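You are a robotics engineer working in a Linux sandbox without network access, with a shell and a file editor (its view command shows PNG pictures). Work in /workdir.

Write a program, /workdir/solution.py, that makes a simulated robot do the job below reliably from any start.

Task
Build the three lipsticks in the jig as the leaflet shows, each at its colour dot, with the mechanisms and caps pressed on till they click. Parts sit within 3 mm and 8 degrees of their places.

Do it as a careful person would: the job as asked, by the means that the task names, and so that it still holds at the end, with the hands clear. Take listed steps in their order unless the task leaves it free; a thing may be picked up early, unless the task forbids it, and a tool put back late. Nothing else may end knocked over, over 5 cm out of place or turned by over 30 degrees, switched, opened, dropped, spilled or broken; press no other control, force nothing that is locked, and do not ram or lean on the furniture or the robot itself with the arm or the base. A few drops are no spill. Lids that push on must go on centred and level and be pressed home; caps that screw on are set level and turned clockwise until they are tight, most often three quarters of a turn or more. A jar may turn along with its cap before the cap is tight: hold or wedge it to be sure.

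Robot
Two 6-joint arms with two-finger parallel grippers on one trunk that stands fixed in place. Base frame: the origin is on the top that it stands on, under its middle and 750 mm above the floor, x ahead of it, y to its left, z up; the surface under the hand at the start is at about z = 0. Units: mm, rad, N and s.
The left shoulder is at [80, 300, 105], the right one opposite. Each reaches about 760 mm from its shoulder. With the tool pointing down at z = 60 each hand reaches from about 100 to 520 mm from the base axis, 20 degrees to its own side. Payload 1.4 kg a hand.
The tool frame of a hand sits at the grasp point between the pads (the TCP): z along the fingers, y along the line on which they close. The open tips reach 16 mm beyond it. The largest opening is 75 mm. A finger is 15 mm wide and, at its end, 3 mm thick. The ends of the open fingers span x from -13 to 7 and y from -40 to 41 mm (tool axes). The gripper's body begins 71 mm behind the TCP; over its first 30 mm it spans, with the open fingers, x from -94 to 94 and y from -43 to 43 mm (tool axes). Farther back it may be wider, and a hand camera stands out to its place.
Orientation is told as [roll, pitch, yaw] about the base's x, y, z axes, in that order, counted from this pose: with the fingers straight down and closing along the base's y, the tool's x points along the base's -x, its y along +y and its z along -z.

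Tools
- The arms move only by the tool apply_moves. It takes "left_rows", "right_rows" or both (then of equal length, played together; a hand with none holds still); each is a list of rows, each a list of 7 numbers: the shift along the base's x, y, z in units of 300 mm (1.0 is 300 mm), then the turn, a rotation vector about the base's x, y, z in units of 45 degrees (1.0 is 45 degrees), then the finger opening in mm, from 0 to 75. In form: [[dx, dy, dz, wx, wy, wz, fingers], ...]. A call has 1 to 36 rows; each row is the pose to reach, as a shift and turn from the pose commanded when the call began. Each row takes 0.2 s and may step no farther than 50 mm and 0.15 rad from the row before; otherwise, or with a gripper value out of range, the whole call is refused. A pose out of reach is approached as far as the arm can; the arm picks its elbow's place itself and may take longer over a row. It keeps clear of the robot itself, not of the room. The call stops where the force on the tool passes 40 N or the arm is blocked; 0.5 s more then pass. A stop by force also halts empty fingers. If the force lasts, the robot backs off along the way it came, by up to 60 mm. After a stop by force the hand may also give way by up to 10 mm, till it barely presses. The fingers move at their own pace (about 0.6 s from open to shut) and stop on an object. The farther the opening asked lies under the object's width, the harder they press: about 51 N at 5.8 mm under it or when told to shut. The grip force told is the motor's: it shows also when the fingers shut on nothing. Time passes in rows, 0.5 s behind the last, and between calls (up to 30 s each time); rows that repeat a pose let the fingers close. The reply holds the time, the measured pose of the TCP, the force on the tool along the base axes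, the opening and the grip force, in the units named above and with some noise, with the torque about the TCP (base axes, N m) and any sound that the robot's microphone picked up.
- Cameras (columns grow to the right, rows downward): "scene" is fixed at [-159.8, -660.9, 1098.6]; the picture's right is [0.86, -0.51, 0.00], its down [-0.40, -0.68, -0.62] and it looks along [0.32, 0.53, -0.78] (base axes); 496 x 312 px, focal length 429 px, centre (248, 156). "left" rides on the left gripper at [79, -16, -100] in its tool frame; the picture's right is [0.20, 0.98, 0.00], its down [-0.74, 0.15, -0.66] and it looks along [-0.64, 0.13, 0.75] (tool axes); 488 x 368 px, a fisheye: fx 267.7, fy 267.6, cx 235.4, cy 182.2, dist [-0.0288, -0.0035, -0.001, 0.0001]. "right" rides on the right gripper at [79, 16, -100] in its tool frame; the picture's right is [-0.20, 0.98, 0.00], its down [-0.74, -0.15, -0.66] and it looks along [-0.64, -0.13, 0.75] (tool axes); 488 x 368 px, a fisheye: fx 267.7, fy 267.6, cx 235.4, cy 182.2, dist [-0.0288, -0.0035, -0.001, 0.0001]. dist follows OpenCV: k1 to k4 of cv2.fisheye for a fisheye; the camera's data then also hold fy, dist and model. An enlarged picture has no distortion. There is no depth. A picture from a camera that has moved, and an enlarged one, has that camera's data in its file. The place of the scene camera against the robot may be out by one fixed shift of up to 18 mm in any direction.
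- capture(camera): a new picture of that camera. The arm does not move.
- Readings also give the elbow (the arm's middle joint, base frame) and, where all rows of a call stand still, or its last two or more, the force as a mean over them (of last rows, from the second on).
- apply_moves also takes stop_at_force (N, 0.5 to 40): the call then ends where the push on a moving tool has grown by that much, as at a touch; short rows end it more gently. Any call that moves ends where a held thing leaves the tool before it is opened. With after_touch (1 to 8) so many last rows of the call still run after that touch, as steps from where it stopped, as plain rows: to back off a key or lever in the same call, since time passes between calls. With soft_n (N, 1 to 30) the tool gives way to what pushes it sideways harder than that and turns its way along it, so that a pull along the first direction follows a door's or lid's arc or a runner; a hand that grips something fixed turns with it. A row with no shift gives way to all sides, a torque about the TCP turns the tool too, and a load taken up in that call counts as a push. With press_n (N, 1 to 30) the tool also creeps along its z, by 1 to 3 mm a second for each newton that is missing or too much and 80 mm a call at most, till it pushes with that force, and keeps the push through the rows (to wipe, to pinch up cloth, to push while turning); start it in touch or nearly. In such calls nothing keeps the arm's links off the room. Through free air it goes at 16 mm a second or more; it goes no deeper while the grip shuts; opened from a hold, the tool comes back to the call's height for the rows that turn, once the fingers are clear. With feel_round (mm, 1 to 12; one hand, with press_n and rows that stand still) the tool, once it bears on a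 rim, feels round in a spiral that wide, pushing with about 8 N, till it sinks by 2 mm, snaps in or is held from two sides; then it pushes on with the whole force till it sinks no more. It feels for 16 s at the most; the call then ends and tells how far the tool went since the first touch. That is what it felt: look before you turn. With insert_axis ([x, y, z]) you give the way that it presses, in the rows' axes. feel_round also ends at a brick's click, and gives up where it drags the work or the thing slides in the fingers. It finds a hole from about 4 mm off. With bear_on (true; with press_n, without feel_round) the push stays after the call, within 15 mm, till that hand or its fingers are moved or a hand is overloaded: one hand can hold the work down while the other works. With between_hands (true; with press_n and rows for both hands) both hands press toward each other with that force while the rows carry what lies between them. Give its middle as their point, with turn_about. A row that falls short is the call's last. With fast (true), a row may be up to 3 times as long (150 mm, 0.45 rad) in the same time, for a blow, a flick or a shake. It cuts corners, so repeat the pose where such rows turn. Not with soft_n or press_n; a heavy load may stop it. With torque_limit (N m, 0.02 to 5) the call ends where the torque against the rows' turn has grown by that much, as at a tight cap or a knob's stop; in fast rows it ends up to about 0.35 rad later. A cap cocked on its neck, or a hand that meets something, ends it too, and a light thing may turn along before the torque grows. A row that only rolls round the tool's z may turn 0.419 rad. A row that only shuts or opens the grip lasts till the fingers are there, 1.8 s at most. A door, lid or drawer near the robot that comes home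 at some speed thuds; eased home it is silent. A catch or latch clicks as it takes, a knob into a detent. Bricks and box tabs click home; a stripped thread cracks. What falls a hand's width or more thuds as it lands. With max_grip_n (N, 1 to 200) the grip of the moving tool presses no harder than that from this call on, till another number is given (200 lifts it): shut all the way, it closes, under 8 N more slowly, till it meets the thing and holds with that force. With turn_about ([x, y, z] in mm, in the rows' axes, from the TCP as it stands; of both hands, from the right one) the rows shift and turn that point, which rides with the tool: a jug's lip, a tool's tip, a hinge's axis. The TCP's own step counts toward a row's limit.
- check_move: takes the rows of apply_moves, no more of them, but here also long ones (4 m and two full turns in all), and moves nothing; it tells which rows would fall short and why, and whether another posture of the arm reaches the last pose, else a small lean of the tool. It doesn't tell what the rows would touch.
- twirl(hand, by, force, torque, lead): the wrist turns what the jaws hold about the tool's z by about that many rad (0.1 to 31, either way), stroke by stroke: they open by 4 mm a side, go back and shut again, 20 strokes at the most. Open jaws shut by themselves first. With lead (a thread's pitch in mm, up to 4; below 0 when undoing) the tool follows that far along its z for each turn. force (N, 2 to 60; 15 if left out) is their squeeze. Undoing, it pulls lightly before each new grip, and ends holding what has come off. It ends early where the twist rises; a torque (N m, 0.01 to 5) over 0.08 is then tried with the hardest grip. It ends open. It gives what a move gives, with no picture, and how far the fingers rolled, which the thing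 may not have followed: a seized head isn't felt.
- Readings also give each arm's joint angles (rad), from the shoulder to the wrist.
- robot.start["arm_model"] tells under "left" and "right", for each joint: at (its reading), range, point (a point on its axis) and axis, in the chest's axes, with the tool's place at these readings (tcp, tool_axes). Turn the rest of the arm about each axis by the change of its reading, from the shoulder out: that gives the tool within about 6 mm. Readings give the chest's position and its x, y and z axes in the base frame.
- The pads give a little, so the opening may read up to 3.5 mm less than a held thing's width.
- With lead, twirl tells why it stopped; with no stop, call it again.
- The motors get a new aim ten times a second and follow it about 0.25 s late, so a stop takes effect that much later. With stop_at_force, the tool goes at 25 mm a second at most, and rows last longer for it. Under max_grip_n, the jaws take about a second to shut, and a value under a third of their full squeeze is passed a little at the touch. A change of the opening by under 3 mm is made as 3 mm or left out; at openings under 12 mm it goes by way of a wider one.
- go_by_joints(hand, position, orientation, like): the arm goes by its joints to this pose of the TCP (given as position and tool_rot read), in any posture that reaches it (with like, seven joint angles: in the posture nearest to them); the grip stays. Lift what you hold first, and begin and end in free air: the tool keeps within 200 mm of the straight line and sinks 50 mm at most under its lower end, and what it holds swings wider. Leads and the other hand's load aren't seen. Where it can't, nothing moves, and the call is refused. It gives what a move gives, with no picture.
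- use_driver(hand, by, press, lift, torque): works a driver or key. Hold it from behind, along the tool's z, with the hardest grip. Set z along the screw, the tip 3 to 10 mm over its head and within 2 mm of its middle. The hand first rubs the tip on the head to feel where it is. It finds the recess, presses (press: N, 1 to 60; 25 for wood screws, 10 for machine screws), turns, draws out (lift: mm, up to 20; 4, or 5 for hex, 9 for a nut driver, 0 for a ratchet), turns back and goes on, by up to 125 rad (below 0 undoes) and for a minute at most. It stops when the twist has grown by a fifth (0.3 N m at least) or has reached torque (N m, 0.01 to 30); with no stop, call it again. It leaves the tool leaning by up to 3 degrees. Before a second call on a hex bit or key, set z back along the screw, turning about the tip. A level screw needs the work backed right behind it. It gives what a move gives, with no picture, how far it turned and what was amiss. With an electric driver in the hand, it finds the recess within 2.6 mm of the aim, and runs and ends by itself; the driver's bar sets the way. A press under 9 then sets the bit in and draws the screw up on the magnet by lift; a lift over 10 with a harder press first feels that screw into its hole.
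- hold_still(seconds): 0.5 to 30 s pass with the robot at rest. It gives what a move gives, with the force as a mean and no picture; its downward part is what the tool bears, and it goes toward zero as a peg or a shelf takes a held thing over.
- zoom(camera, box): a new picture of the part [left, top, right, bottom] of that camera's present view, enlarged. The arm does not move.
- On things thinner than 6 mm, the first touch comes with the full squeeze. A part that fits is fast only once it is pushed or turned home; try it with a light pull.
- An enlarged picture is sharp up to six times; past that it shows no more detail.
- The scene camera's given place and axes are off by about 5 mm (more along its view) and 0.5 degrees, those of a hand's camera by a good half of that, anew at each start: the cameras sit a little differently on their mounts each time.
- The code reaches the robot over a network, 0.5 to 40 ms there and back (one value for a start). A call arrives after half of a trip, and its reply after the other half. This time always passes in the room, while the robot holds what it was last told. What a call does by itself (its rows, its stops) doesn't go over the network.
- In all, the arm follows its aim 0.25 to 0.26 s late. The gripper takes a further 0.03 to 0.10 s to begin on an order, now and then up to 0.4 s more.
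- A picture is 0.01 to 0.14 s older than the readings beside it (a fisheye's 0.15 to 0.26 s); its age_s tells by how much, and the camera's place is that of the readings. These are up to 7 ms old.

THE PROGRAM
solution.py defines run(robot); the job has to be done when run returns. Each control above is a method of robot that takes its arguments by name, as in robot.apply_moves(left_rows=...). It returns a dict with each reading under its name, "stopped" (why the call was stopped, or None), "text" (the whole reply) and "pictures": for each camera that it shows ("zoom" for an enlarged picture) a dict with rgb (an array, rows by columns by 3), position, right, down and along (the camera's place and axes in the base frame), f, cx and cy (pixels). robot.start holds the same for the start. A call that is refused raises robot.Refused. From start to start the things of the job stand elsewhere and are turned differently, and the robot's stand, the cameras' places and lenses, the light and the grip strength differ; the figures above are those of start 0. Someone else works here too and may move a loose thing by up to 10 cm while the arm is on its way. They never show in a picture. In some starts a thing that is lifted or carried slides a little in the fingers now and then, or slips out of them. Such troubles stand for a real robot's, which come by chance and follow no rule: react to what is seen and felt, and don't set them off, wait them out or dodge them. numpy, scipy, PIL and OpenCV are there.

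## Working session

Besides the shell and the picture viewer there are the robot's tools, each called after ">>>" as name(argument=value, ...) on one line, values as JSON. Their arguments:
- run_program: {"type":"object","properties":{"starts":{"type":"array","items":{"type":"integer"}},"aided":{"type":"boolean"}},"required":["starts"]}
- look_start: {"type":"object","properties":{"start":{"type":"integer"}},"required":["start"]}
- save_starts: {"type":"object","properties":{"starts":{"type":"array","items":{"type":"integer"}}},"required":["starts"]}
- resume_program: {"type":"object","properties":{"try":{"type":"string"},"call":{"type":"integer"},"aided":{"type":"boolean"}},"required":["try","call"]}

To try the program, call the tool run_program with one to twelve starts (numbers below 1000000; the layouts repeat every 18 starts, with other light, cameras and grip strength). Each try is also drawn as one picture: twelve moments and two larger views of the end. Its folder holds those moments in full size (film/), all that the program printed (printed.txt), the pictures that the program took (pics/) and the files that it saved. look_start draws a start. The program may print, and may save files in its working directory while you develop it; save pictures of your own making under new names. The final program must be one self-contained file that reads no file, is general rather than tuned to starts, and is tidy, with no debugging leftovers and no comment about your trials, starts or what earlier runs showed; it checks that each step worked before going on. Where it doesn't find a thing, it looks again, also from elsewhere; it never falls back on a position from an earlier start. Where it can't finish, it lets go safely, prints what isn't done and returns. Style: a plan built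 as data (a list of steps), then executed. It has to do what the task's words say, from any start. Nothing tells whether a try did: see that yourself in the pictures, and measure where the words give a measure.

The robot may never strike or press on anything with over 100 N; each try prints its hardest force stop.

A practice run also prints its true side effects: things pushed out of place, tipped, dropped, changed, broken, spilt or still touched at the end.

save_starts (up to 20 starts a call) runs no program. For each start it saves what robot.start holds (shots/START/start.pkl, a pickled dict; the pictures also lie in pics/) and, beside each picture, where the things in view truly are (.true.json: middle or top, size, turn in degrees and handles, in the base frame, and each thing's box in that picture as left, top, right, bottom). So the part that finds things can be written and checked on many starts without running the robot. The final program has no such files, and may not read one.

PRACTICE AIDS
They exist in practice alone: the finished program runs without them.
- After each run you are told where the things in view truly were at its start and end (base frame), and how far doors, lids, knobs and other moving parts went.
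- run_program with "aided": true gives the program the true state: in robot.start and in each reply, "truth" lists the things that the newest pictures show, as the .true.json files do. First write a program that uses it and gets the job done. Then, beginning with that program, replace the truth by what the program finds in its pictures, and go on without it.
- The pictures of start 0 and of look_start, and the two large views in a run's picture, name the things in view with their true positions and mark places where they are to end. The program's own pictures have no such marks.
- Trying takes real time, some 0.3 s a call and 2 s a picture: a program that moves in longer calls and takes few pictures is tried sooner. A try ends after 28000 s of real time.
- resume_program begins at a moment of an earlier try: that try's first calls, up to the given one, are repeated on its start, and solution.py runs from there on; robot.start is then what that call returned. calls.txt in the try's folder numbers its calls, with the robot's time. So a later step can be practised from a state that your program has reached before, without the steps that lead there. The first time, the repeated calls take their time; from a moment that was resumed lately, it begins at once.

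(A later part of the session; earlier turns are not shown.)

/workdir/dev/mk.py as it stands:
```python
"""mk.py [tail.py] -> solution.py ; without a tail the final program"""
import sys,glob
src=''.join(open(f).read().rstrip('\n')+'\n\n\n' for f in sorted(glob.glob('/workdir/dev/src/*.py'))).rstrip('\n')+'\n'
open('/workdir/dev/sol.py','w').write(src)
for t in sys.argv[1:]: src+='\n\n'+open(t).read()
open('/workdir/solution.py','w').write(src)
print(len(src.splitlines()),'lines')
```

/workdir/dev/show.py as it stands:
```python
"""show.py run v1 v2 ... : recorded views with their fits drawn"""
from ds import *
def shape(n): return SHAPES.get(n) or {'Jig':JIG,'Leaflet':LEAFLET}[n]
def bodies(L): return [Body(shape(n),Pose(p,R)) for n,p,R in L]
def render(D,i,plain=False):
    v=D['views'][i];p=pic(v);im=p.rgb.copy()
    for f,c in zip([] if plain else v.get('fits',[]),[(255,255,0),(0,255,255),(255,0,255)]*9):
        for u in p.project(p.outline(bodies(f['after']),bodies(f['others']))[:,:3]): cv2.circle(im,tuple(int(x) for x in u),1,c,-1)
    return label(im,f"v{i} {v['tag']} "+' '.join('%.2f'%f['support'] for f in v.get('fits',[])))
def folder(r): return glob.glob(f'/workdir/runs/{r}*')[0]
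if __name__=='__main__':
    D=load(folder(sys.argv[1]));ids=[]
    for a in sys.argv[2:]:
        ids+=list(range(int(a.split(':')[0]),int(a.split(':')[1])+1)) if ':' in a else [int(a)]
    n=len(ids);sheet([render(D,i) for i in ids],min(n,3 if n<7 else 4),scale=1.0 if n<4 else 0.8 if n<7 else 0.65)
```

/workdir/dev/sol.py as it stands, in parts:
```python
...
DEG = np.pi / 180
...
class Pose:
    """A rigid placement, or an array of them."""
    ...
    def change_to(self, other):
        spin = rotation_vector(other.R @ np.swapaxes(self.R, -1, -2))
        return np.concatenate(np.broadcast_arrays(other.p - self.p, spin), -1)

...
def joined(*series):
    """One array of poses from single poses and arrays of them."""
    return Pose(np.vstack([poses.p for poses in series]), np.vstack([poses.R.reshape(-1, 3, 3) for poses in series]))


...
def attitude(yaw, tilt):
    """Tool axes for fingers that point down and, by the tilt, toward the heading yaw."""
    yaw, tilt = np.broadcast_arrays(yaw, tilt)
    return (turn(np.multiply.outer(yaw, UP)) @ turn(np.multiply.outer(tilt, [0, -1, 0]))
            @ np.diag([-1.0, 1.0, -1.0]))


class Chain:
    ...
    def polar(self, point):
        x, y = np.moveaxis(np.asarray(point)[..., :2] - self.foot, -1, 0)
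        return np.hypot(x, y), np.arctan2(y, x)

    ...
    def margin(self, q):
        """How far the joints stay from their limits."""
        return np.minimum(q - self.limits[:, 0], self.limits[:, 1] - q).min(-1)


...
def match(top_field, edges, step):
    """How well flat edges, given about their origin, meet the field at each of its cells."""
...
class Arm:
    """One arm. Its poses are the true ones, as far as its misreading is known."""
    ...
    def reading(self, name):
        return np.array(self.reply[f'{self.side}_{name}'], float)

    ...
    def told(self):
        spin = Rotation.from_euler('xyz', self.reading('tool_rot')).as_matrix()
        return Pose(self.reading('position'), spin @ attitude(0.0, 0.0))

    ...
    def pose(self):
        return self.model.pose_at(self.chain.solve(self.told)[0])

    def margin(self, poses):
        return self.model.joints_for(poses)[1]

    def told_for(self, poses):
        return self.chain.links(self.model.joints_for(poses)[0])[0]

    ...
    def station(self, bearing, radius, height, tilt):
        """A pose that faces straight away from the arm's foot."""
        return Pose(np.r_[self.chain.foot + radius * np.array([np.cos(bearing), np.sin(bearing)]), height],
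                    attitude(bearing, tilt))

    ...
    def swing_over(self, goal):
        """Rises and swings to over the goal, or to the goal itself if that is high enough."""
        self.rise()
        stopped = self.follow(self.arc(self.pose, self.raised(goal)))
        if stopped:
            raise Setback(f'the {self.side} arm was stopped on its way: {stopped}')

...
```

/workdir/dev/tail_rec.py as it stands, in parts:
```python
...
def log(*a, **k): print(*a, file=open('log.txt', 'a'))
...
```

```bash
cd /workdir; sed -n '/^STEP 6 /,/^STEP 7 /p' runs/030_start9/log.txt | cut -c1-170 | awk '!/measure_load/ || !seen[$1]++' | tail -n +14 | head -90
```

```text
  #322 r x2 ask [ -1.7    2.35 -21.36] got [  0.43   2.77 -24.29] F [ 0.3 -1.3 -0.7] w 15.4   
    v109 measure_load mechanism sup 0.80 n 227 px/mm 6.3 moved [-0.66  0.39 -0.01] [0.44 0.75 0.  ] sd [0.04 0.05 0.07]
    v110 line_up Jig sup 0.63 n 671 px/mm 3.0 moved [-0.49  1.09 -0.6 ] [ 0.66 -0.32  0.32] sd [0.11 0.07 0.24]
  #325 r x2 ask [-3.06  0.12 -6.97] got [-3.3   0.1  -6.99] F [2.2 3.3 1.6] w 15.4   
  #326 r x2 ask [ 0.12  0.13 -5.98] got [-1.17  1.19 -4.66] F [0.7 0.6 0. ] w 15.4   
    v111 measure_load mechanism sup 0.80 n 227 px/mm 5.2 moved [-0.62  0.39 -0.09] [ 0.39  0.78 -0.  ] sd [0.05 0.06 0.08]
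    v111 fit_stack base sup 0.67 n 188 px/mm 4.5 moved [ 0.3   0.98 -0.87] [-0.02  0.04  0.  ] sd [0.12 0.14 0.21]
  #328 r x2 ask [ 0.98  0.04 -5.84] got [ 0.69 -0.69 -6.5 ] F [-1.2 -0.9  0. ] w 15.4   
    v112 measure_load mechanism sup 0.79 n 227 px/mm 5.4 moved [-0.57  0.4  -0.14] [ 0.35  0.79 -0.  ] sd [0.05 0.06 0.08]
    v112 fit_stack base sup 0.68 n 167 px/mm 4.8 moved [ 0.54 -0.26 -0.15] [-0.02  0.06  0.  ] sd [0.11 0.14 0.2 ]
  #330 r x2 ask [ 0.9   0.23 -3.19] got [-0.09  1.07 -2.05] F [0.1 0.6 0.3] w 15.4   
    v113 measure_load mechanism sup 0.80 n 227 px/mm 5.5 moved [-0.68  0.29  0.17] [0.47 0.68 0.  ] sd [0.05 0.06 0.08]
    v113 fit_stack base sup 0.67 n 167 px/mm 4.9 moved [-0.69 -0.09  0.73] [-0.    0.02  0.  ] sd [0.12 0.14 0.2 ]
  #332 r x5 ask [ 0.32 -0.74 -9.  ] got [ 0.72  1.43 -4.09] F [-0.1  0.1  1.3] w 15.4   
  #333 r x5 ask [-0.1   0.09 -9.01] got [ 0.78  1.54 -0.83] F [0.  0.3 4.1] w 15.4   
  #334 r x5 ask [-0.11  0.09 -9.01] got [ 0.08  0.44 -0.85] F [ 0.  -0.1  7.4] w 15.4   
  #335 r x5 ask [-0.11  0.08 -9.01] got [ 0.59  0.15 -0.56] F [-0.4 -1.   9.8] w 15.4   
  #336 r x11 ask [ 0.32 -0.26 27.2 ] got [-2.53 -4.65  1.44] F [ 0.2 -1.3  0.2] w 15.4   
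  #337 r x3 ask [ 0.92  0.15 11.11] got [ 1.43 -0.3  10.12] F [-2.6 -2.7 -1.3] w 15.4   
SETBACK the mechanism does not go home
  #338 r x4 ask [ 0.47 -0.44 40.97] got [-1.46  0.08 40.28] F [-1.3 -1.  -0.9] w 15.4   
  #340 r x3 ask [ 2.2  -0.96  0.79] got [1.71 0.39 1.41] F [-0.8 -0.8 -0.3] w 15.4   
  #341 r x2 ask [  0.26  -1.09 -23.77] got [  1.16  -1.43 -27.91] F [2.  1.9 1.1] w 15.4   
    v114 measure_load mechanism sup 0.80 n 227 px/mm 6.3 moved [-0.57  0.27  0.03] [ 0.34  0.58 -0.01] sd [0.04 0.05 0.07]
    v115 line_up Jig sup 0.62 n 656 px/mm 3.0 moved [ 0.74  0.56 -0.77] [ 1.02 -0.29  0.16] sd [0.11 0.07 0.24]
  #344 r x2 ask [-0.23  0.09 -5.67] got [ 0.43  0.83 -3.52] F [1.8 2.2 0.7] w 15.4   
  #345 r x2 ask [-0.42 -0.34 -8.06] got [ 0.31 -1.21 -8.7 ] F [ 0.1  0.7 -0.2] w 15.4   
    v116 measure_load mechanism sup 0.79 n 227 px/mm 5.2 moved [-0.5   0.34 -0.14] [ 0.27  0.65 -0.  ] sd [0.05 0.06 0.08]
    v116 fit_stack base sup 0.69 n 182 px/mm 4.6 moved [ 0.32  0.9  -1.09] [0.01 0.   0.  ] sd [0.11 0.15 0.22]
  #347 r x2 ask [-0.43  0.89 -5.82] got [-0.46  0.45 -5.36] F [-0.3  0.5  0.3] w 15.4   
    v117 measure_load mechanism sup 0.80 n 227 px/mm 5.4 moved [-0.48  0.3  -0.09] [ 0.3   0.62 -0.  ] sd [0.05 0.06 0.08]
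    v117 fit_stack base sup 0.65 n 170 px/mm 4.8 moved [-0.45  0.54 -0.08] [-0.05 -0.   -0.  ] sd [0.11 0.16 0.22]
  #349 r x2 ask [-0.42  0.92 -2.62] got [-0.18 -0.52 -1.59] F [-0.8 -0.2 -0.3] w 15.4   
    v118 measure_load mechanism sup 0.82 n 227 px/mm 5.5 moved [-0.55  0.26  0.1 ] [0.38 0.6  0.  ] sd [0.05 0.05 0.08]
    v118 fit_stack base sup 0.63 n 166 px/mm 4.9 moved [-0.03 -0.02  0.01] [-0.04  0.01 -0.  ] sd [0.11 0.17 0.22]
  #351 r x2 ask [ 0.23 -0.16 17.52] got [-0.02  0.79 18.36] F [-0.2  0.2 -0.6] w 15.4   
  #352 r x2 ask [-0.59  1.1  -5.73] got [-0.43  1.6  -0.57] F [0.3 0.1 0.5] w 15.4   
  #353 r x2 ask [ -0.17  -0.15 -11.17] got [  0.67   0.58 -13.43] F [-0.4 -0.3  0.4] w 15.4   
    v119 measure_load mechanism sup 0.79 n 227 px/mm 5.2 moved [-0.47  0.3  -0.05] [0.36 0.56 0.  ] sd [0.05 0.06 0.08]
    v119 fit_stack base sup 0.68 n 182 px/mm 4.7 moved [-1.13  0.88 -0.54] [-0.  0.  0.] sd [0.11 0.15 0.21]
  #355 r x2 ask [-1.15  0.03 -5.78] got [-1.03 -0.35 -6.64] F [ 0.5 -0.3  0.2] w 15.4   
    v120 measure_load mechanism sup 0.81 n 227 px/mm 5.5 moved [-0.46  0.29 -0.05] [ 0.29  0.59 -0.  ] sd [0.05 0.05 0.08]
    v120 fit_stack base sup 0.66 n 167 px/mm 5.0 moved [-0.03 -0.24  0.4 ] [-0.06  0.01 -0.  ] sd [0.11 0.16 0.21]
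  #357 r x5 ask [-0.94  0.08 -9.  ] got [ 1.88  2.42 -2.47] F [1.3 0.2 4. ] w 15.4   
  #358 r x5 ask [-0.1   0.09 -9.01] got [-0.33 -0.36 -0.78] F [-1.2 -0.9  6. ] w 15.4   
  #359 r x5 ask [-0.11  0.09 -9.01] got [-0.01  0.38 -0.64] F [ 1.  -1.1  9.6] w 15.4   
  #360 r x8 ask [ 0.24 -0.2  20.62] got [ 0.54 -0.74  1.59] F [ 0.2 -1.4  0.7] w 15.4   
  #361 r x3 ask [-2.82 -1.86  8.73] got [-4.87 -5.34  1.43] F [-0.6  0.  -1. ] w 15.4   
SETBACK the mechanism does not go home
  #362 r x4 ask [ 0.57 -0.53 49.51] got [-0.26 -0.14 51.6 ] F [-1.5 -1.1 -0.6] w 15.4   
  #364 r x3 ask [ 2.98  1.65 -2.22] got [ 1.57  2.92 -3.59] F [0.  0.6 0.4] w 15.4   
  #365 r x2 ask [  1.24  -1.08 -21.63] got [  1.52   0.4  -22.82] F [2.1 3.1 1.2] w 15.4   
    v121 measure_load mechanism sup 0.81 n 227 px/mm 6.3 moved [-0.4   0.28  0.05] [0.37 0.4  0.  ] sd [0.04 0.05 0.07]
    v122 line_up Jig sup 0.66 n 669 px/mm 3.0 moved [ 0.27  0.64 -0.03] [ 0.96 -0.36  0.13] sd [0.11 0.07 0.23]
  #368 r x2 ask [-0.19 -1.6  -7.65] got [-1.01 -2.2  -8.68] F [ 0.2  0.4 -0.1] w 15.4   
  #369 r x2 ask [ 0.52  0.43 -4.95] got [ 1.84  0.83 -2.83] F [-0.3  0.7 -0.1] w 15.4   
    v123 measure_load mechanism sup 0.80 n 227 px/mm 5.1 moved [-0.47  0.19  0.  ] [0.24 0.54 0.  ] sd [0.05 0.06 0.08]
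    v123 fit_stack base sup 0.69 n 192 px/mm 4.4 moved [ 1.3   0.68 -2.04] [0.   0.03 0.  ] sd [0.11 0.15 0.21]
  #371 r x2 ask [ 0.2   0.36 -5.63] got [-0.04  0.35 -5.61] F [0.3 0.3 0.9] w 15.4   
    v124 measure_load mechanism sup 0.81 n 227 px/mm 5.3 moved [-0.45  0.23  0.08] [0.3  0.46 0.  ] sd [0.05 0.06 0.08]
    v124 fit_stack base sup 0.69 n 179 px/mm 4.7 moved [-0.43 -0.02 -0.01] [0.06 0.04 0.  ] sd [0.11 0.15 0.2 ]
  #373 r x2 ask [ 0.02  0.2  -5.86] got [-0.46  0.17 -4.42] F [-0.2  0.9  0.6] w 15.4   
    v125 measure_load mechanism sup 0.79 n 227 px/mm 5.4 moved [-0.45  0.23  0.01] [0.23 0.5  0.  ] sd [0.05 0.06 0.08]
    v125 fit_stack base sup 0.65 n 171 px/mm 4.9 moved [-0.3   0.22  0.38] [0.05 0.01 0.  ] sd [0.11 0.15 0.21]
  #375 r x5 ask [-0.38  0.11 -9.  ] got [ -0.46  -1.7  -10.65] F [-0.4  0.4  0.5] w 15.4   
  #376 r x3 ask [-0.06  0.05 -5.44] got [ 0.24  1.15 -4.17] F [0.  1.  0.6] w 15.4   
  #377 r x2 ask [-0.02  0.02 -2.  ] got [ 0.23 -0.63 -2.09] F [0.5 0.  1.2] w 15.4   
  #378 r x2 ask [-0.03  0.02 -2.18] got [ 0.09 -0.13 -0.  ] F [1.1 1.2 2.6] w 15.4   
  #379 r x2 ask [-0.03  0.02 -2.18] got [-0.1  0.1 -0.4] F [0.1 0.7 4.2] w 15.4   
  #380 r x2 ask [-0.03  0.02 -2.37] got [ 0.2 -0.   0.2] F [-0.1  0.6  5. ] w 15.4   
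  #381 r x3 ask [-0.05  0.04 -3.92] got [-0.72  0.1  -0.34] F [0.4 0.2 6.5] w 15.4   
  #382 r x4 ask [-0.07  0.06 -6.06] got [-0.   -0.22 -0.34] F [-1.  -0.4  7.6] w 15.4   
  #383 r x5 ask [-0.11  0.08 -9.02] got [-0.1  -0.34 -0.5 ] F [-1.1 -0.3 11.2] w 15.4   
  #384 r x5 ask [-0.11  0.08 -9.02] got [-0.52 -0.03 -0.67] F [-2.  -2.  12.5] w 15.4   
  #385 r x5 ask [-0.11  0.08 -9.02] got [ 0.08 -0.04 -0.46] F [-2.4 -3.9 15.6] w 15.4   
  #386 r x4 ask [-0.11  0.07 -9.02] got [ 0.59  2.05 -1.69] F [-3.6 -5.2 16.5] w 15.4   heard: snap
  #387 r x17 ask [ 0.56 -0.4  46.07] got [1.46 1.46 2.96] F [-1.2 -0.4 -0.1] w 15.4   
  #388 r x3 ask [0. 0. 0.] got [-0.56 -0.99 -2.49] F [-1.  -0.7  0.1] w 34.5   
  #389 r x5 ask [ 0.54 -0.45 45.11] got [-0.4  -0.44 44.93] F [ 0.2 -0.2 -1. ] w 34.5   
    v126 fit_stack base sup 0.73 n 63 px/mm 5.8 moved [-1.01 -1.46  1.72] [-0.13 -0.15 -0.  ] sd [0.08 0.11 0.21]
    v126 check_top mechanism sup 0.82 n 248 px/mm 6.0 moved [ 0.03  0.01 -0.54] [-1.    0.33 -0.  ] sd [0.05 0.06 0.11]
STEP 7 Step(kind='mechanism', colour='', dot='black') at call 390
```

```bash
cd /workdir; cat > dev/slides.py <<'E'
"""slides.py runs... : jumps of the load in the fingers"""
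import sys,re,glob,numpy as np
for pat in sys.argv[1:]:
  for f in sorted(glob.glob(f'/workdir/runs/{pat}*/log.txt')):
    first=True;out=[];best={}
    rows=[]
    for l in open(f):
        if 'PICK' in l: first=None; what=l.split('[')[0].split('PICK')[1].strip()
        m=re.match(r'\s+v(\d+) measure_load \w+ sup ([\d.]+) .*moved \[(.*?)\] \[(.*?)\]',l)
        if m:
            v=int(m[1])
            if first is None: first=v
            r=(float(m[2]),np.array(m[3].split(),float),np.array(m[4].split(),float),what,v==first)
            if v not in best or r[0]>best[v][0]: best[v]=r
    for v,(s,d,a,w,fi) in best.items():
        if np.linalg.norm(d)>(3.2 if fi else 1.3) or np.linalg.norm(a)>5 or s<0.5: out.append(f'v{v}{"*" if fi else ""} {w} {s:.2f} {d.round(1)} {a.round(0)[:2]}')
    print(f.split('/')[-2],len(best),'; '.join(out))
E
python dev/slides.py 029 030; grep -l -i "left the\|slip\|thud" runs/0[23]*/texts.txt
```

```text
029_start0 96 v129 pink bullet 0.71 [ 1.  -0.4 -1.3] [1. 0.]
029_start1 80 
029_start17 84 
029_start2 95 
029_start3 103 v204 black cap 0.75 [-0.2  0.1 -2. ] [1. 1.]
029_start4 88 
029_start5 95 
029_start6 90 
030_start10 92 
030_start11 82 v137 pink bullet 0.75 [-0.6  0.7  1.2] [-0. -0.]; v138 pink bullet 0.77 [ 0.8 -0.8 -1.6] [0. 1.]; v193 red cap 0.85 [-0.1 -0.  -1.8] [-0. -0.]
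030_start12 77 
030_start13 71 v120 pink bullet 0.84 [-0.4 -1.   1.3] [-0. -1.]
030_start14 99 v44 black base 0.48 [0.1 0.2 0.2] [ 0. -0.]; v45 black base 0.49 [0.1 0.1 0. ] [ 0. -0.]; v46 black base 0.49 [ 0.1 -0.1 -0.2] [-0. -0.]; v47 black base 0.44 [ 0.1  0.  -0. ] [0. 0.]; v133 red bullet 0.83 [-0.5 -0.8  1.1] [ 1. -0.]
030_start15 85 
030_start16 76 
030_start43 92 
030_start8 79 
030_start9 111 
```

```bash
cd /workdir; grep -B12 -A6 "v204 measure_load" runs/029_start3/log.txt | cut -c1-150 | awk '!/measure_load/ || !seen[$1]++' | head -24; echo; grep -B10 -A6 "v193 measure_load" runs/030_start11/log.txt | cut -c1-150 | awk '!/measure_load/ || !seen[$1]++' | head -22; python dev/show.py 030_start11 192 193 194 136 137 138
```

```text
  #671 l x3 ask [ 0.07  0.17 21.98] got [-0.44 -0.93 21.79] F [-0.2  0.1 -1. ] w 41.6   
  PICK black cap [391. 379.   1.] left tilt 10 swing 7 cost 0.3 call 672
  #674 l x3 ask [ -0.29   1.17 -55.9 ] got [  0.96   1.66 -52.88] F [-0.2  0.5  0.3] w 41.6   
  #676 l x4 ask [ -3.65   1.5  -23.74] got [ -3.63   1.49 -24.71] F [ 0.1 -0.5  0.3] w 41.6 {'stop_at_force': 15}  
    v201 pick cap sup 0.71 n 195 px/mm 7.9 moved [-0.36 -0.21  0.86] [-0.41  0.21  0.  ] sd [0.06 0.04 0.08]
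  #678 l x5 ask [ -0.42  -0.2  -30.23] got [ -0.63  -0.02 -31.19] F [ 0.2 -0.1  0.5] w 41.6 {'stop_at_force': 15}  
    v202 pick cap sup 0.70 n 182 px/mm 7.7 moved [ 0.08 -0.23  0.26] [-0.32  0.17  0.  ] sd [0.06 0.04 0.06]
  #680 l x3 ask [0. 0. 0.] got [ 0.1  0.2 -0. ] F [-0.3 -0.3  0.9] w 22.7   
  #681 l x2 ask [ 0.02 -0.09 15.02] got [-1.16 -1.05 10.58] F [-1.1  0.  -1.3] w 22.7   
    v203 measure_load cap sup 0.74 n 123 px/mm 7.7 moved [ 0.22 -0.09 -0.21] [-0.35  0.24  0.  ] sd [0.05 0.04 0.06]
  #686 l x2 ask [-2.06  0.85 -1.43] got [-3.12  1.76 -0.85] F [ 0.3 -0.1  0.6] w 22.4   
    v204 measure_load cap sup 0.17 n 123 px/mm 7.7 moved [ 0.62 -0.38 -1.01] [-0.04  0.28  0.  ] sd [0.12 0.1  0.16]
    v205 line_up Jig sup 0.58 n 1660 px/mm 1.8 moved [-0.47 -1.38  0.29] [ 0.34  0.22 -0.97] sd [0.09 0.07 0.18]
  #689 l x2 ask [ 0.53 -2.46 -8.33] got [ 0.11 -1.65 -9.3 ] F [ 0.9 -0.4 -0.3] w 22.4   
  #690 l x2 ask [ 0.19 -0.41 -5.13] got [ 0.13 -0.55 -4.81] F [ 0.2 -1.   0.4] w 22.4   
    v206 measure_load cap sup 0.75 n 123 px/mm 6.2 moved [-0.   -0.14 -0.11] [-0.08  0.04  0.  ] sd [0.05 0.04 0.06]
    v206 fit_stack base sup 0.70 n 235 px/mm 4.6 moved [-0.39  0.13  0.01] [ 0.12 -0.03 -0.  ] sd [0.12 0.1  0.23]

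    v190 pick cap sup 0.79 n 195 px/mm 7.9 moved [-0.28 -0.02  0.19] [ 0.3  -0.09 -0.  ] sd [0.06 0.03 0.08]
  #630 l x5 ask [  1.04  -0.77 -32.03] got [  1.25  -1.29 -28.25] F [ 0.  -0.1  0.2] w 41.4 {'stop_at_force': 15}  
  #631 l x2 ask [-0.03  0.53 -3.87] got [-0.81 -0.04 -3.96] F [0.2 0.3 0.1] w 41.4 {'stop_at_force': 15}  
  #632 l x2 ask [0.61 0.61 0.19] got [0.28 0.49 0.1 ] F [-0.1  0.1  0.7] w 41.4 {'stop_at_force': 15}  
    v191 pick cap sup 0.75 n 182 px/mm 7.7 moved [ 0.63  0.63 -0.39] [ 0.36 -0.11 -0.  ] sd [0.06 0.03 0.06]
  #634 l x3 ask [0. 0. 0.] got [ 0.01  0.4  -0.83] F [-0.9  0.  -0.9] w 22.6   
  #635 l x2 ask [ 0.01  0.19 14.82] got [-0.3  0.8 10.7] F [-1.6 -0.4 -0.1] w 22.6   
    v192 measure_load cap sup 0.79 n 121 px/mm 7.8 moved [-0.03 -0.03  0.88] [ 0.17 -0.26 -0.  ] sd [0.05 0.03 0.05]
  #640 l x2 ask [-0.06  1.1  -1.11] got [ 0.49  0.3  -0.69] F [0.8 0.1 0. ] w 22.6   
    v193 measure_load cap sup 0.36 n 122 px/mm 7.7 moved [-0.37  0.09 -2.26] [ 2.65  3.8  -0.02] sd [0.08 0.06 0.12]
    v194 line_up Jig sup 0.65 n 1719 px/mm 1.5 moved [-1.8  -2.36  0.27] [0.31 0.01 1.42] sd [0.12 0.19 0.25]
  #643 l x2 ask [-4.24 -2.3  -7.96] got [ -3.1   -0.09 -12.48] F [ 0.8 -0.2 -0.6] w 22.6   
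  #644 l x2 ask [-0.59 -1.2  -1.44] got [-0.74 -1.87 -0.21] F [-0.2 -0.5 -0.6] w 22.6   
    v195 measure_load cap sup 0.82 n 123 px/mm 6.2 moved [-0.05 -0.11 -0.03] [-0.03  0.01  0.  ] sd [0.05 0.04 0.06]
    v195 fit_stack base sup 0.67 n 243 px/mm 4.6 moved [-0.88 -0.62  0.73] [-0.14  0.07  0.  ] sd [0.12 0.1  0.24]
```

View /tmp/m.png

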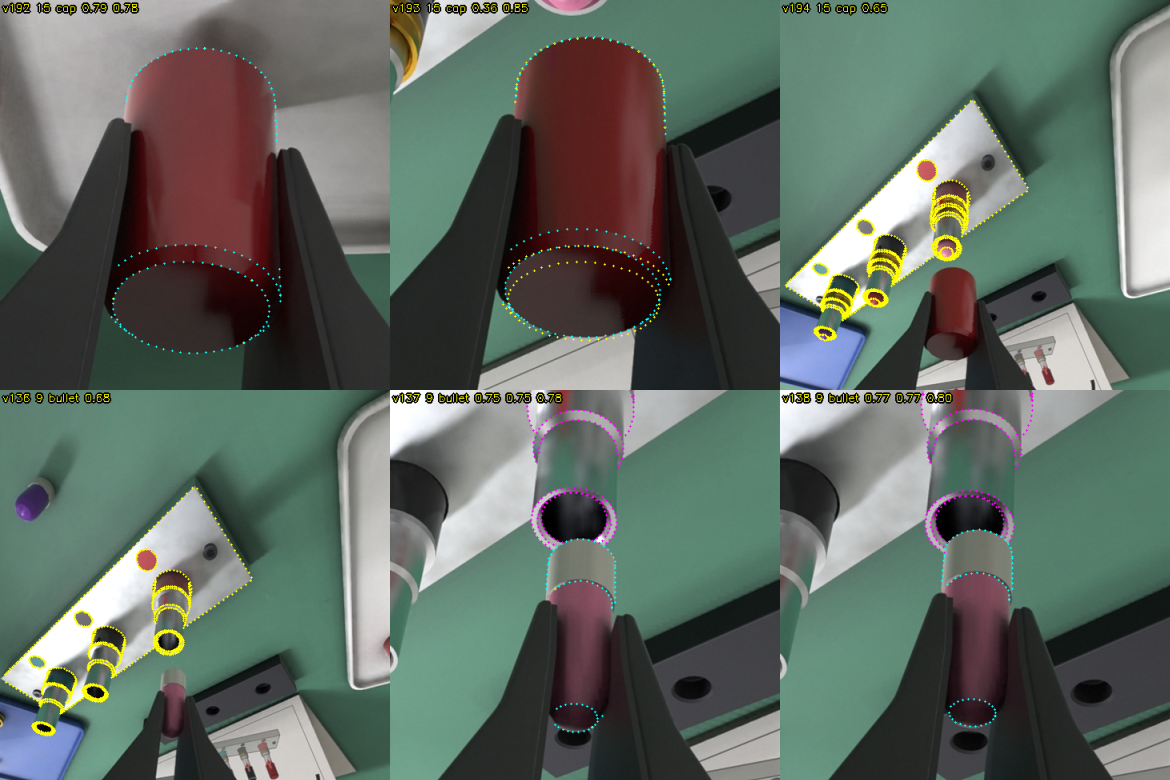

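```bash
cd /workdir; cat > dev/tail_park.py <<'E'
def run(robot):
    L, R = Arm(robot, 'left'), Arm(robot, 'right')
    R.swing_over(R.station(50 * DEG, 300, 150, 15 * DEG))
    for b, r, z, t in [(0, 210, 180, 15), (0, 160, 180, 15), (0, 160, 260, 25), (0, 180, 330, 45), (0, 130, 330, 40), (0, 120, 240, 20), (0, 200, 420, 70), (25, 210, 180, 15), (25, 160, 260, 25), (40, 210, 180, 15), (40, 160, 260, 25)]:
        goal = L.station(b * DEG, r, z, t * DEG)
        m = L.margin(goal)
        if m < 0.02:
            print((b, r, z, t), 'margin', m); continue
        try: L.swing_over(goal)
        except Setback as e: print(e)
        note = [l for l in L.reply['text'].splitlines() if 'reach' in l]
        out = []
        for x, h in product((150, 250, 350), (35, 140)):
            best = None
            for y in range(60, 281, 20):
                p = np.array([x, y, h]); g = Pose(p, attitude(R.chain.polar(p)[1], (20 if h < 100 else 32) * DEG))
                if R.margin(g) < 0: best = f'{best}+'; break
                text = robot.check_move(**R.rows(R.told.change_to(R.told_for(joined(g, g)))))['text']
                if 'other arm' in text: break
                if 'body' in text: best = f'{best}b'; break
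                best = y
            out.append(best)
        print((b, r, z, t), round(float(m), 2), (L.pose.p - goal.p).round(), L.reading('elbow'), note[:1], out)
E
python dev/mk.py dev/tail_park.py
```

```text
1454 lines
```

>>> run_program(starts=[12])

```text
start 12: the program ran to its end; ended at 18 s after 286 calls; force stops 0; side effects: none; picture: runs/031_start12/film.png
truly, at the start (base frame, mm): steel weight middle [190.0, 76.0, 10.0], turned -112.0 degrees; pink dummy bullet middle [153.0, 263.0, 20.0], turned -11.0 degrees; gold collar middle [206.0, 509.0, 9.0], turned -121.0 degrees; steel weight middle [169.0, 24.0, 10.0], turned -112.0 degrees; red dummy bullet middle [406.0, 396.0, 20.0], turned 135.0 degrees; gold collar middle [246.0, 54.0, 9.0], turned -112.0 degrees; teal lipstick base middle [183.0, 588.0, 19.0], turned -121.0 degrees; steel weight middle [149.0, -28.0, 10.0], turned -112.0 degrees; purple dummy bullet middle [337.0, 204.0, 20.0], turned 75.0 degrees; gold collar middle [205.0, -50.0, 9.0], turned -112.0 degrees; silver mechanism middle [302.0, 32.0, 31.0], turned -112.0 degrees; red lipstick cap middle [229.0, 430.0, 24.0], turned -121.0 degrees; silver mechanism middle [281.0, -20.0, 31.0], turned -112.0 degrees; black lipstick cap middle [286.0, 526.0, 24.0], turned -121.0 degrees; silver mechanism middle [260.0, -72.0, 31.0], turned -112.0 degrees; teal lipstick cap middle [257.0, 478.0, 24.0], turned -121.0 degrees
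truly, at the end (base frame, mm): red lipstick base middle [155.0, 540.0, 19.0], turned -121.0 degrees; steel weight middle [190.0, 76.0, 10.0], turned -112.0 degrees; pink dummy bullet middle [153.0, 263.0, 20.0], turned -11.0 degrees; gold collar middle [206.0, 509.0, 9.0], turned -121.0 degrees; black lipstick base middle [126.0, 492.0, 19.0], turned -121.0 degrees; steel weight middle [169.0, 24.0, 10.0], turned -112.0 degrees; red dummy bullet middle [406.0, 396.0, 20.0], turned 135.0 degrees; gold collar middle [246.0, 54.0, 9.0], turned -112.0 degrees; teal lipstick base middle [183.0, 588.0, 19.0], turned -121.0 degrees; steel weight middle [149.0, -28.0, 10.0], turned -112.0 degrees; purple dummy bullet middle [337.0, 204.0, 20.0], turned 75.0 degrees; gold collar middle [205.0, -50.0, 9.0], turned -112.0 degrees; silver mechanism middle [302.0, 32.0, 31.0], turned -112.0 degrees; red lipstick cap middle [229.0, 430.0, 24.0], turned -121.0 degrees; silver mechanism middle [281.0, -20.0, 31.0], turned -112.0 degrees; black lipstick cap middle [286.0, 526.0, 24.0], turned -121.0 degrees
(0, 210, 180, 15) 0.2 [ 1. -1.  2.] [ 10.  299.9 360.1] [] [160, '240+', 140, '220+', '160+', '160+']
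(0, 160, 180, 15) 0.13 [ 3.  1. -1.] [-34.9 300.2 343.1] [] [180, '240+', 140, '220+', '160+', '160+']
(0, 160, 260, 25) margin -0.03163404513638435
(0, 180, 330, 45) 0.08 [-1. -0. -4.] [-52.  300.2 334. ] [] [180, 220, '200+', 200, '160+', '160+']
(0, 130, 330, 40) margin -0.12419659904140623
(0, 120, 240, 20) margin -0.10365312963874418
(0, 200, 420, 70) 0.35 [-1.  0.  2.] [-66.1 300.1 325. ] [] [180, '240+', '200+', '220+', '160+', '160+']
(25, 210, 180, 15) 0.2 [-0. -0.  4.] [ 11. 278. 359.] [] [180, '240+', '200+', '220+', '160+', '160+']
(25, 160, 260, 25) margin -0.03146776351900238
(40, 210, 180, 15) 0.2 [ 1. -0. -2.] [ 20.  267.1 359.2] [] [180, '240+', '200+', '220+', '160+', '160+']
(40, 160, 260, 25) margin -0.031209964512944444
```

```bash
cd /workdir; sed -n '/^STEP 11 /,/SETBACK/p' runs/030_start9/log.txt | cut -c1-120 | grep -v measure_load | tail -n +12 | head -52; echo; sed -n '/^STEP 16 /,/SETBACK/p' runs/030_start14/log.txt | cut -c1-120 | grep -v "measure_load\|fit_stack" | tail -n +2 | tail -32;  grep -h "check_top weight" runs/030*/log.txt | head -5
```

```text
    v173 line_up Jig sup 0.72 n 875 px/mm 2.4 moved [-2.17 -6.13  0.71] [-0.09 -0.37  1.63] sd [0.09 0.07 0.17]
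  #570 l x2 ask [-0.27 -6.43 -7.01] got [-1.12 -6.11 -4.13] F [ 0.6  0.5 -0.2] w 10.1   
  #571 l x2 ask [ 0.43 -0.31 -8.93] got [ 0.93 -1.27 -9.36] F [-2.2  2.3 -1.8] w 10.1   
    v174 fit_stack base sup 0.82 n 190 px/mm 5.0 moved [ 0.29  0.52 -0.99] [ 0.2  -0.05  0.  ] sd [0.09 0.1  0.14]
  #573 l x2 ask [ 0.13  0.56 -5.95] got [-0.53 -0.39 -5.85] F [-0.1 -0.3  0.3] w 10.1   
    v175 fit_stack base sup 0.83 n 174 px/mm 5.3 moved [ 0.16 -0.43  0.88] [-0.07  0.01 -0.  ] sd [0.08 0.09 0.15]
  #575 l x2 ask [ 0.26  0.08 17.29] got [ 0.17 -0.9  16.61] F [ 0.4  1.1 -0.1] w 10.1   
  #576 l x2 ask [ 0.43  2.19 -4.41] got [ 0.79  1.65 -5.69] F [-0.2  0.  -0.2] w 10.1   
  #577 l x2 ask [-0.2   0.32 -4.67] got [-0.87  0.11 -4.01] F [ 1.7 -2.2  0.7] w 10.1   
    v176 fit_stack base sup 0.79 n 191 px/mm 4.9 moved [ 0.59 -0.06  0.35] [-0.12 -0.07 -0.  ] sd [0.09 0.1  0.16]
  #579 l x2 ask [ 0.66  0.2  -6.12] got [ 1.44  0.91 -5.58] F [ 0.5 -1.   1.3] w 10.1   
    v177 fit_stack base sup 0.83 n 163 px/mm 5.3 moved [ 0.26  0.96 -0.37] [-0.08  0.1  -0.  ] sd [0.08 0.09 0.15]
  #581 l x2 ask [-0.04  0.53 -2.54] got [-0.98  1.1  -2.3 ] F [ 0.6  0.2 -0.2] w 10.1   
    v178 fit_stack base sup 0.82 n 162 px/mm 5.5 moved [0.25 0.18 0.27] [ 0.08 -0.    0.  ] sd [0.08 0.09 0.15]
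  #583 l x2 ask [ 0.28  0.08 18.31] got [ 0.28  0.95 16.76] F [-0.6 -0.5 -0.2] w 10.1   
  #584 l x2 ask [ 1.07 -1.41 -3.35] got [ 0.59 -1.11  0.02] F [-0.4  0.1  0.9] w 10.1   
  #585 l x2 ask [ 0.21 -0.24 -9.38] got [ 1.12 -0.36 -7.83] F [0.2 1.  0.2] w 10.1   
    v179 fit_stack base sup 0.85 n 200 px/mm 4.9 moved [ 0.04 -0.05 -0.17] [ 0.05 -0.01  0.  ] sd [0.08 0.09 0.14]
  #587 l x2 ask [-0.29 -0.12 -5.75] got [ 0.41 -0.17 -5.64] F [-0.7  0.3  0. ] w 10.1   
    v180 fit_stack base sup 0.83 n 171 px/mm 5.2 moved [-0.12 -0.13  0.17] [0. 0. 0.] sd [0.08 0.09 0.15]
  #589 l x2 ask [-0.75  0.15 -3.27] got [-0.49  0.85 -7.39] F [0.3 0.  1.4] w 10.1   
    v181 fit_stack base sup 0.84 n 136 px/mm 5.7 moved [ 0.2  -0.04  0.27] [0.09 0.1  0.  ] sd [0.08 0.09 0.14]
  #591 l x2 ask [ 0.33  0.1  22.61] got [-0.12  0.7  23.6 ] F [ 0.8 -2.1  0.6] w 10.1   
  #592 l x2 ask [-0.14 -1.8  -5.9 ] got [ 0.92 -2.1  -2.93] F [0.5 0.4 1. ] w 10.1   
  #593 l x2 ask [-0.69  0.14 -8.94] got [ -2.36   0.08 -12.3 ] F [-0.9  1.5 -1.6] w 10.1   
    v182 fit_stack base sup 0.85 n 163 px/mm 5.2 moved [-1.51 -1.   -0.43] [-0.03 -0.06 -0.  ] sd [0.08 0.1  0.15]
  #595 l x2 ask [-0.27 -0.29 -4.41] got [ 1.22 -1.07 -1.24] F [ 0.3  0.5 -0.2] w 10.1   
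    v183 fit_stack base sup 0.84 n 172 px/mm 5.2 moved [ 0.22  0.26 -0.05] [-0.   -0.03 -0.  ] sd [0.08 0.09 0.15]
  #597 l x2 ask [-0.73  0.35 -3.43] got [-1.64 -0.02 -6.09] F [ 0.  -0.2  0. ] w 10.1   
    v184 fit_stack base sup 0.82 n 153 px/mm 5.6 moved [-0.05 -0.23  0.06] [-0.01  0.01 -0.  ] sd [0.08 0.09 0.15]
  #599 l x2 ask [ 0.32  0.1  21.34] got [-0.36 -1.75 23.9 ] F [-0.7  0.8  0.5] w 10.1   
SETBACK the purple bullet does not come into line with its seat

  #634 l x3 ask [ 0.22  0.39 21.9 ] got [-1.18  0.95 22.92] F [-1.5  1.1 -1.2] w 42.4   
  PICK black cap [380. 323.   2.] left tilt 5 swing -4 cost 0.3 call 635
  #637 l x3 ask [ -2.53   0.16 -56.51] got [ -1.9    0.24 -56.46] F [1.1 0.6 0.5] w 42.4   
  #639 l x4 ask [ -0.56  -0.12 -21.2 ] got [ -1.35  -0.61 -21.4 ] F [0.  0.  0.2] w 42.4 {'stop_at_force': 15}  
    v191 pick cap sup 0.78 n 196 px/mm 8.2 moved [-0.32 -0.6   1.88] [ 0.06  0.21 -0.  ] sd [0.06 0.03 0.09]
  #641 l x4 ask [  0.38  -0.11 -29.97] got [  1.3   -0.32 -28.38] F [ 0.  -0.5  1.5] w 42.4 {'stop_at_force': 15}  
  #642 l x2 ask [-0.54  0.13 -1.48] got [-0.97 -0.5  -3.88] F [ 0.6  0.1 -0.2] w 42.4 {'stop_at_force': 15}  
  #643 l x2 ask [0.17 0.48 2.42] got [-0.58  0.79  0.3 ] F [ 0.3 -0.3  0.1] w 42.4 {'stop_at_force': 15}  
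  #644 l x2 ask [ 0.59 -0.08  2.12] got [ 0.76 -0.59  2.47] F [0.3 0.5 0.1] w 42.4 {'stop_at_force': 15}  
    v192 pick cap sup 0.69 n 187 px/mm 7.8 moved [ 0.22 -0.59  0.37] [ 0.14  0.21 -0.  ] sd [0.06 0.03 0.07]
  #646 l x3 ask [0. 0. 0.] got [-0.4  -0.09  0.1 ] F [ 0.  -0.8  0.7] w 22.9   
  #647 l x2 ask [ 0.02 -0.02 15.01] got [-0.71 -0.29 13.04] F [ 0.7 -0.1 -0.4] w 22.9   
  #652 l x2 ask [ 0.48 -0.31 -0.28] got [ 0.49 -0.21  0.4 ] F [-0.3  0.1 -0.3] w 22.9   
    v195 line_up Jig sup 0.61 n 1645 px/mm 1.9 moved [-3.44 -1.57 -0.07] [ 0.46 -0.09 -0.21] sd [0.08 0.08 0.19]
  #655 l x2 ask [ -3.76  -2.59 -10.69] got [-3.37 -3.05 -9.54] F [1.4 1.2 0.1] w 22.9   
  #656 l x2 ask [-0.25  0.35 -7.27] got [-0.5   0.64 -7.59] F [ 0.4 -0.8  0.5] w 22.9   
  #658 l x2 ask [-0.6  -0.14 -6.31] got [-0.32 -0.08 -6.3 ] F [ 0.   0.4 -0.4] w 22.9   
  #660 l x2 ask [ 0.2   0.4  18.04] got [-0.04 -0.05 18.01] F [-0.4  1.3 -0.5] w 22.9   
  #661 l x2 ask [-0.15  0.09 -4.95] got [ 0.38 -0.29 -5.9 ] F [ 0.3 -2.4  0.4] w 22.9   
  #662 l x2 ask [-0.33  0.25 -5.05] got [-0.14 -0.01 -4.71] F [ 0.4 -0.7  0.3] w 22.9   
  #664 l x2 ask [ 0.16  0.44 -5.95] got [-0.22  1.12 -5.89] F [ 1.7 -1.8  0.9] w 22.9   
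  #666 l x2 ask [ 0.18  0.37 16.48] got [-0.4   0.9  15.14] F [-1.  -0.4 -0.3] w 22.9   
  #667 l x2 ask [ 0.9  -1.71 -3.59] got [ 0.79 -1.79  0.35] F [-0.8  0.7  1.1] w 22.9   
  #668 l x2 ask [-0.03 -0.02 -9.98] got [  0.46  -0.21 -10.89] F [-0.3  0.5  0. ] w 22.9   
  #670 l x2 ask [-0.5   0.4  -6.11] got [-0.6   0.63 -7.09] F [ 0.  -0.1  0.2] w 22.9   
  #672 l x2 ask [ 0.21  0.42 18.91] got [-0.53  0.08 17.21] F [-1.4  1.  -1.7] w 22.9   
  #673 l x2 ask [ 0.41 -0.57 -3.26] got [ 1.   -0.69 -0.52] F [-0.1  0.   0. ] w 22.9   
  #674 l x2 ask [-0.43  0.02 -8.75] got [ 0.22  0.16 -8.7 ] F [0.1 0.6 0.5] w 22.9   
  #676 l x2 ask [-0.34  0.27 -6.22] got [-0.1   0.33 -7.19] F [ 0.4 -0.9  0.3] w 22.9   
  #678 l x2 ask [ 0.2   0.4  18.07] got [-0.62  0.47 17.03] F [-0.7  0.7  0.2] w 22.9   
SETBACK the black cap does not come into line with its seat
    v68 check_top weight sup 0.65 n 33 px/mm 9.0 moved [ 0.71 -0.64 -0.94] [-0.09  0.13 -0.  ] sd [0.28 0.35 0.6 ]
    v81 check_top weight sup 0.66 n 38 px/mm 9.3 moved [ 0.7  -0.47  0.26] [ 0.11 -0.24  0.  ] sd [0.25 0.28 0.55]
    v90 check_top weight sup 0.88 n 36 px/mm 9.1 moved [-0.58  0.66 -0.58] [-0.06 -0.22  0.  ] sd [0.29 0.26 0.59]
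    v84 check_top weight sup 0.78 n 39 px/mm 9.0 moved [ 0.76 -0.69  0.23] [ 0.11 -0.03  0.  ] sd [0.29 0.23 0.59]
    v93 check_top weight sup 0.84 n 43 px/mm 9.3 moved [-0.2   1.08 -0.01] [ 0.03 -0.16  0.  ] sd [0.21 0.18 0.49]
```

```bash
cd /workdir; sed -n '/^STEP 16 /,/SETBACK/p' runs/030_start14/log.txt | cut -c1-130 | grep  "measure_load\|fit_stack" | awk '!/measure_load/ || seen[$1]++' | tail -16; python dev/show.py 030_start14 196 197 198 199 202 203
```

```text
    v196 measure_load cap sup 0.67 n 134 px/mm 6.5 moved [ 0.12 -0.04 -0.1 ] [ 0.04 -0.06  0.  ] sd [0.04 0.05 0.07]
    v196 fit_stack base sup 0.66 n 227 px/mm 4.7 moved [-0.72 -0.04  0.3 ] [ 0.21 -0.26 -0.  ] sd [0.1  0.12 0.27]
    v197 measure_load cap sup 0.62 n 134 px/mm 6.8 moved [ 0.01  0.08 -0.03] [0.08 0.03 0.  ] sd [0.05 0.05 0.08]
    v197 fit_stack base sup 0.68 n 188 px/mm 5.0 moved [0.56 0.45 0.02] [ 0.1  -0.06  0.  ] sd [0.09 0.1  0.22]
    v198 measure_load cap sup 0.62 n 134 px/mm 6.4 moved [ 0.09 -0.02  0.04] [-0.11 -0.06  0.  ] sd [0.05 0.05 0.08]
    v198 fit_stack base sup 0.66 n 248 px/mm 4.7 moved [0.72 0.29 0.15] [ 0.02 -0.02 -0.  ] sd [0.1  0.11 0.26]
    v199 measure_load cap sup 0.61 n 134 px/mm 6.8 moved [ 0.03 -0.01 -0.09] [ 0.01  0.05 -0.  ] sd [0.05 0.05 0.08]
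    v199 fit_stack base sup 0.68 n 190 px/mm 5.0 moved [ 0.03 -0.41 -0.25] [-0.01 -0.03 -0.  ] sd [0.09 0.1  0.22]
    v200 measure_load cap sup 0.63 n 134 px/mm 6.5 moved [0.01 0.08 0.14] [-0.06  0.02 -0.  ] sd [0.05 0.05 0.08]
    v200 fit_stack base sup 0.67 n 224 px/mm 4.8 moved [-0.45  0.44  0.32] [ 0.04 -0.04 -0.  ] sd [0.1  0.11 0.25]
    v201 measure_load cap sup 0.61 n 133 px/mm 6.9 moved [-0.02  0.08  0.06] [0.03 0.09 0.  ] sd [0.05 0.05 0.08]
    v201 fit_stack base sup 0.68 n 171 px/mm 5.1 moved [ 0.09 -0.32 -0.18] [ 0.06 -0.02  0.  ] sd [0.09 0.09 0.21]
    v202 measure_load cap sup 0.63 n 134 px/mm 6.4 moved [ 0.05 -0.02 -0.01] [-0.09  0.02 -0.  ] sd [0.05 0.05 0.08]
    v202 fit_stack base sup 0.67 n 232 px/mm 4.7 moved [ 0.26  0.36 -0.08] [-0.03  0.01 -0.  ] sd [0.1  0.11 0.25]
    v203 measure_load cap sup 0.59 n 133 px/mm 6.8 moved [ 0.02 -0.01 -0.08] [0.02 0.04 0.  ] sd [0.05 0.05 0.08]
    v203 fit_stack base sup 0.68 n 182 px/mm 5.0 moved [-0.   -0.38 -0.06] [0.03 0.   0.  ] sd [0.09 0.1  0.22]
```

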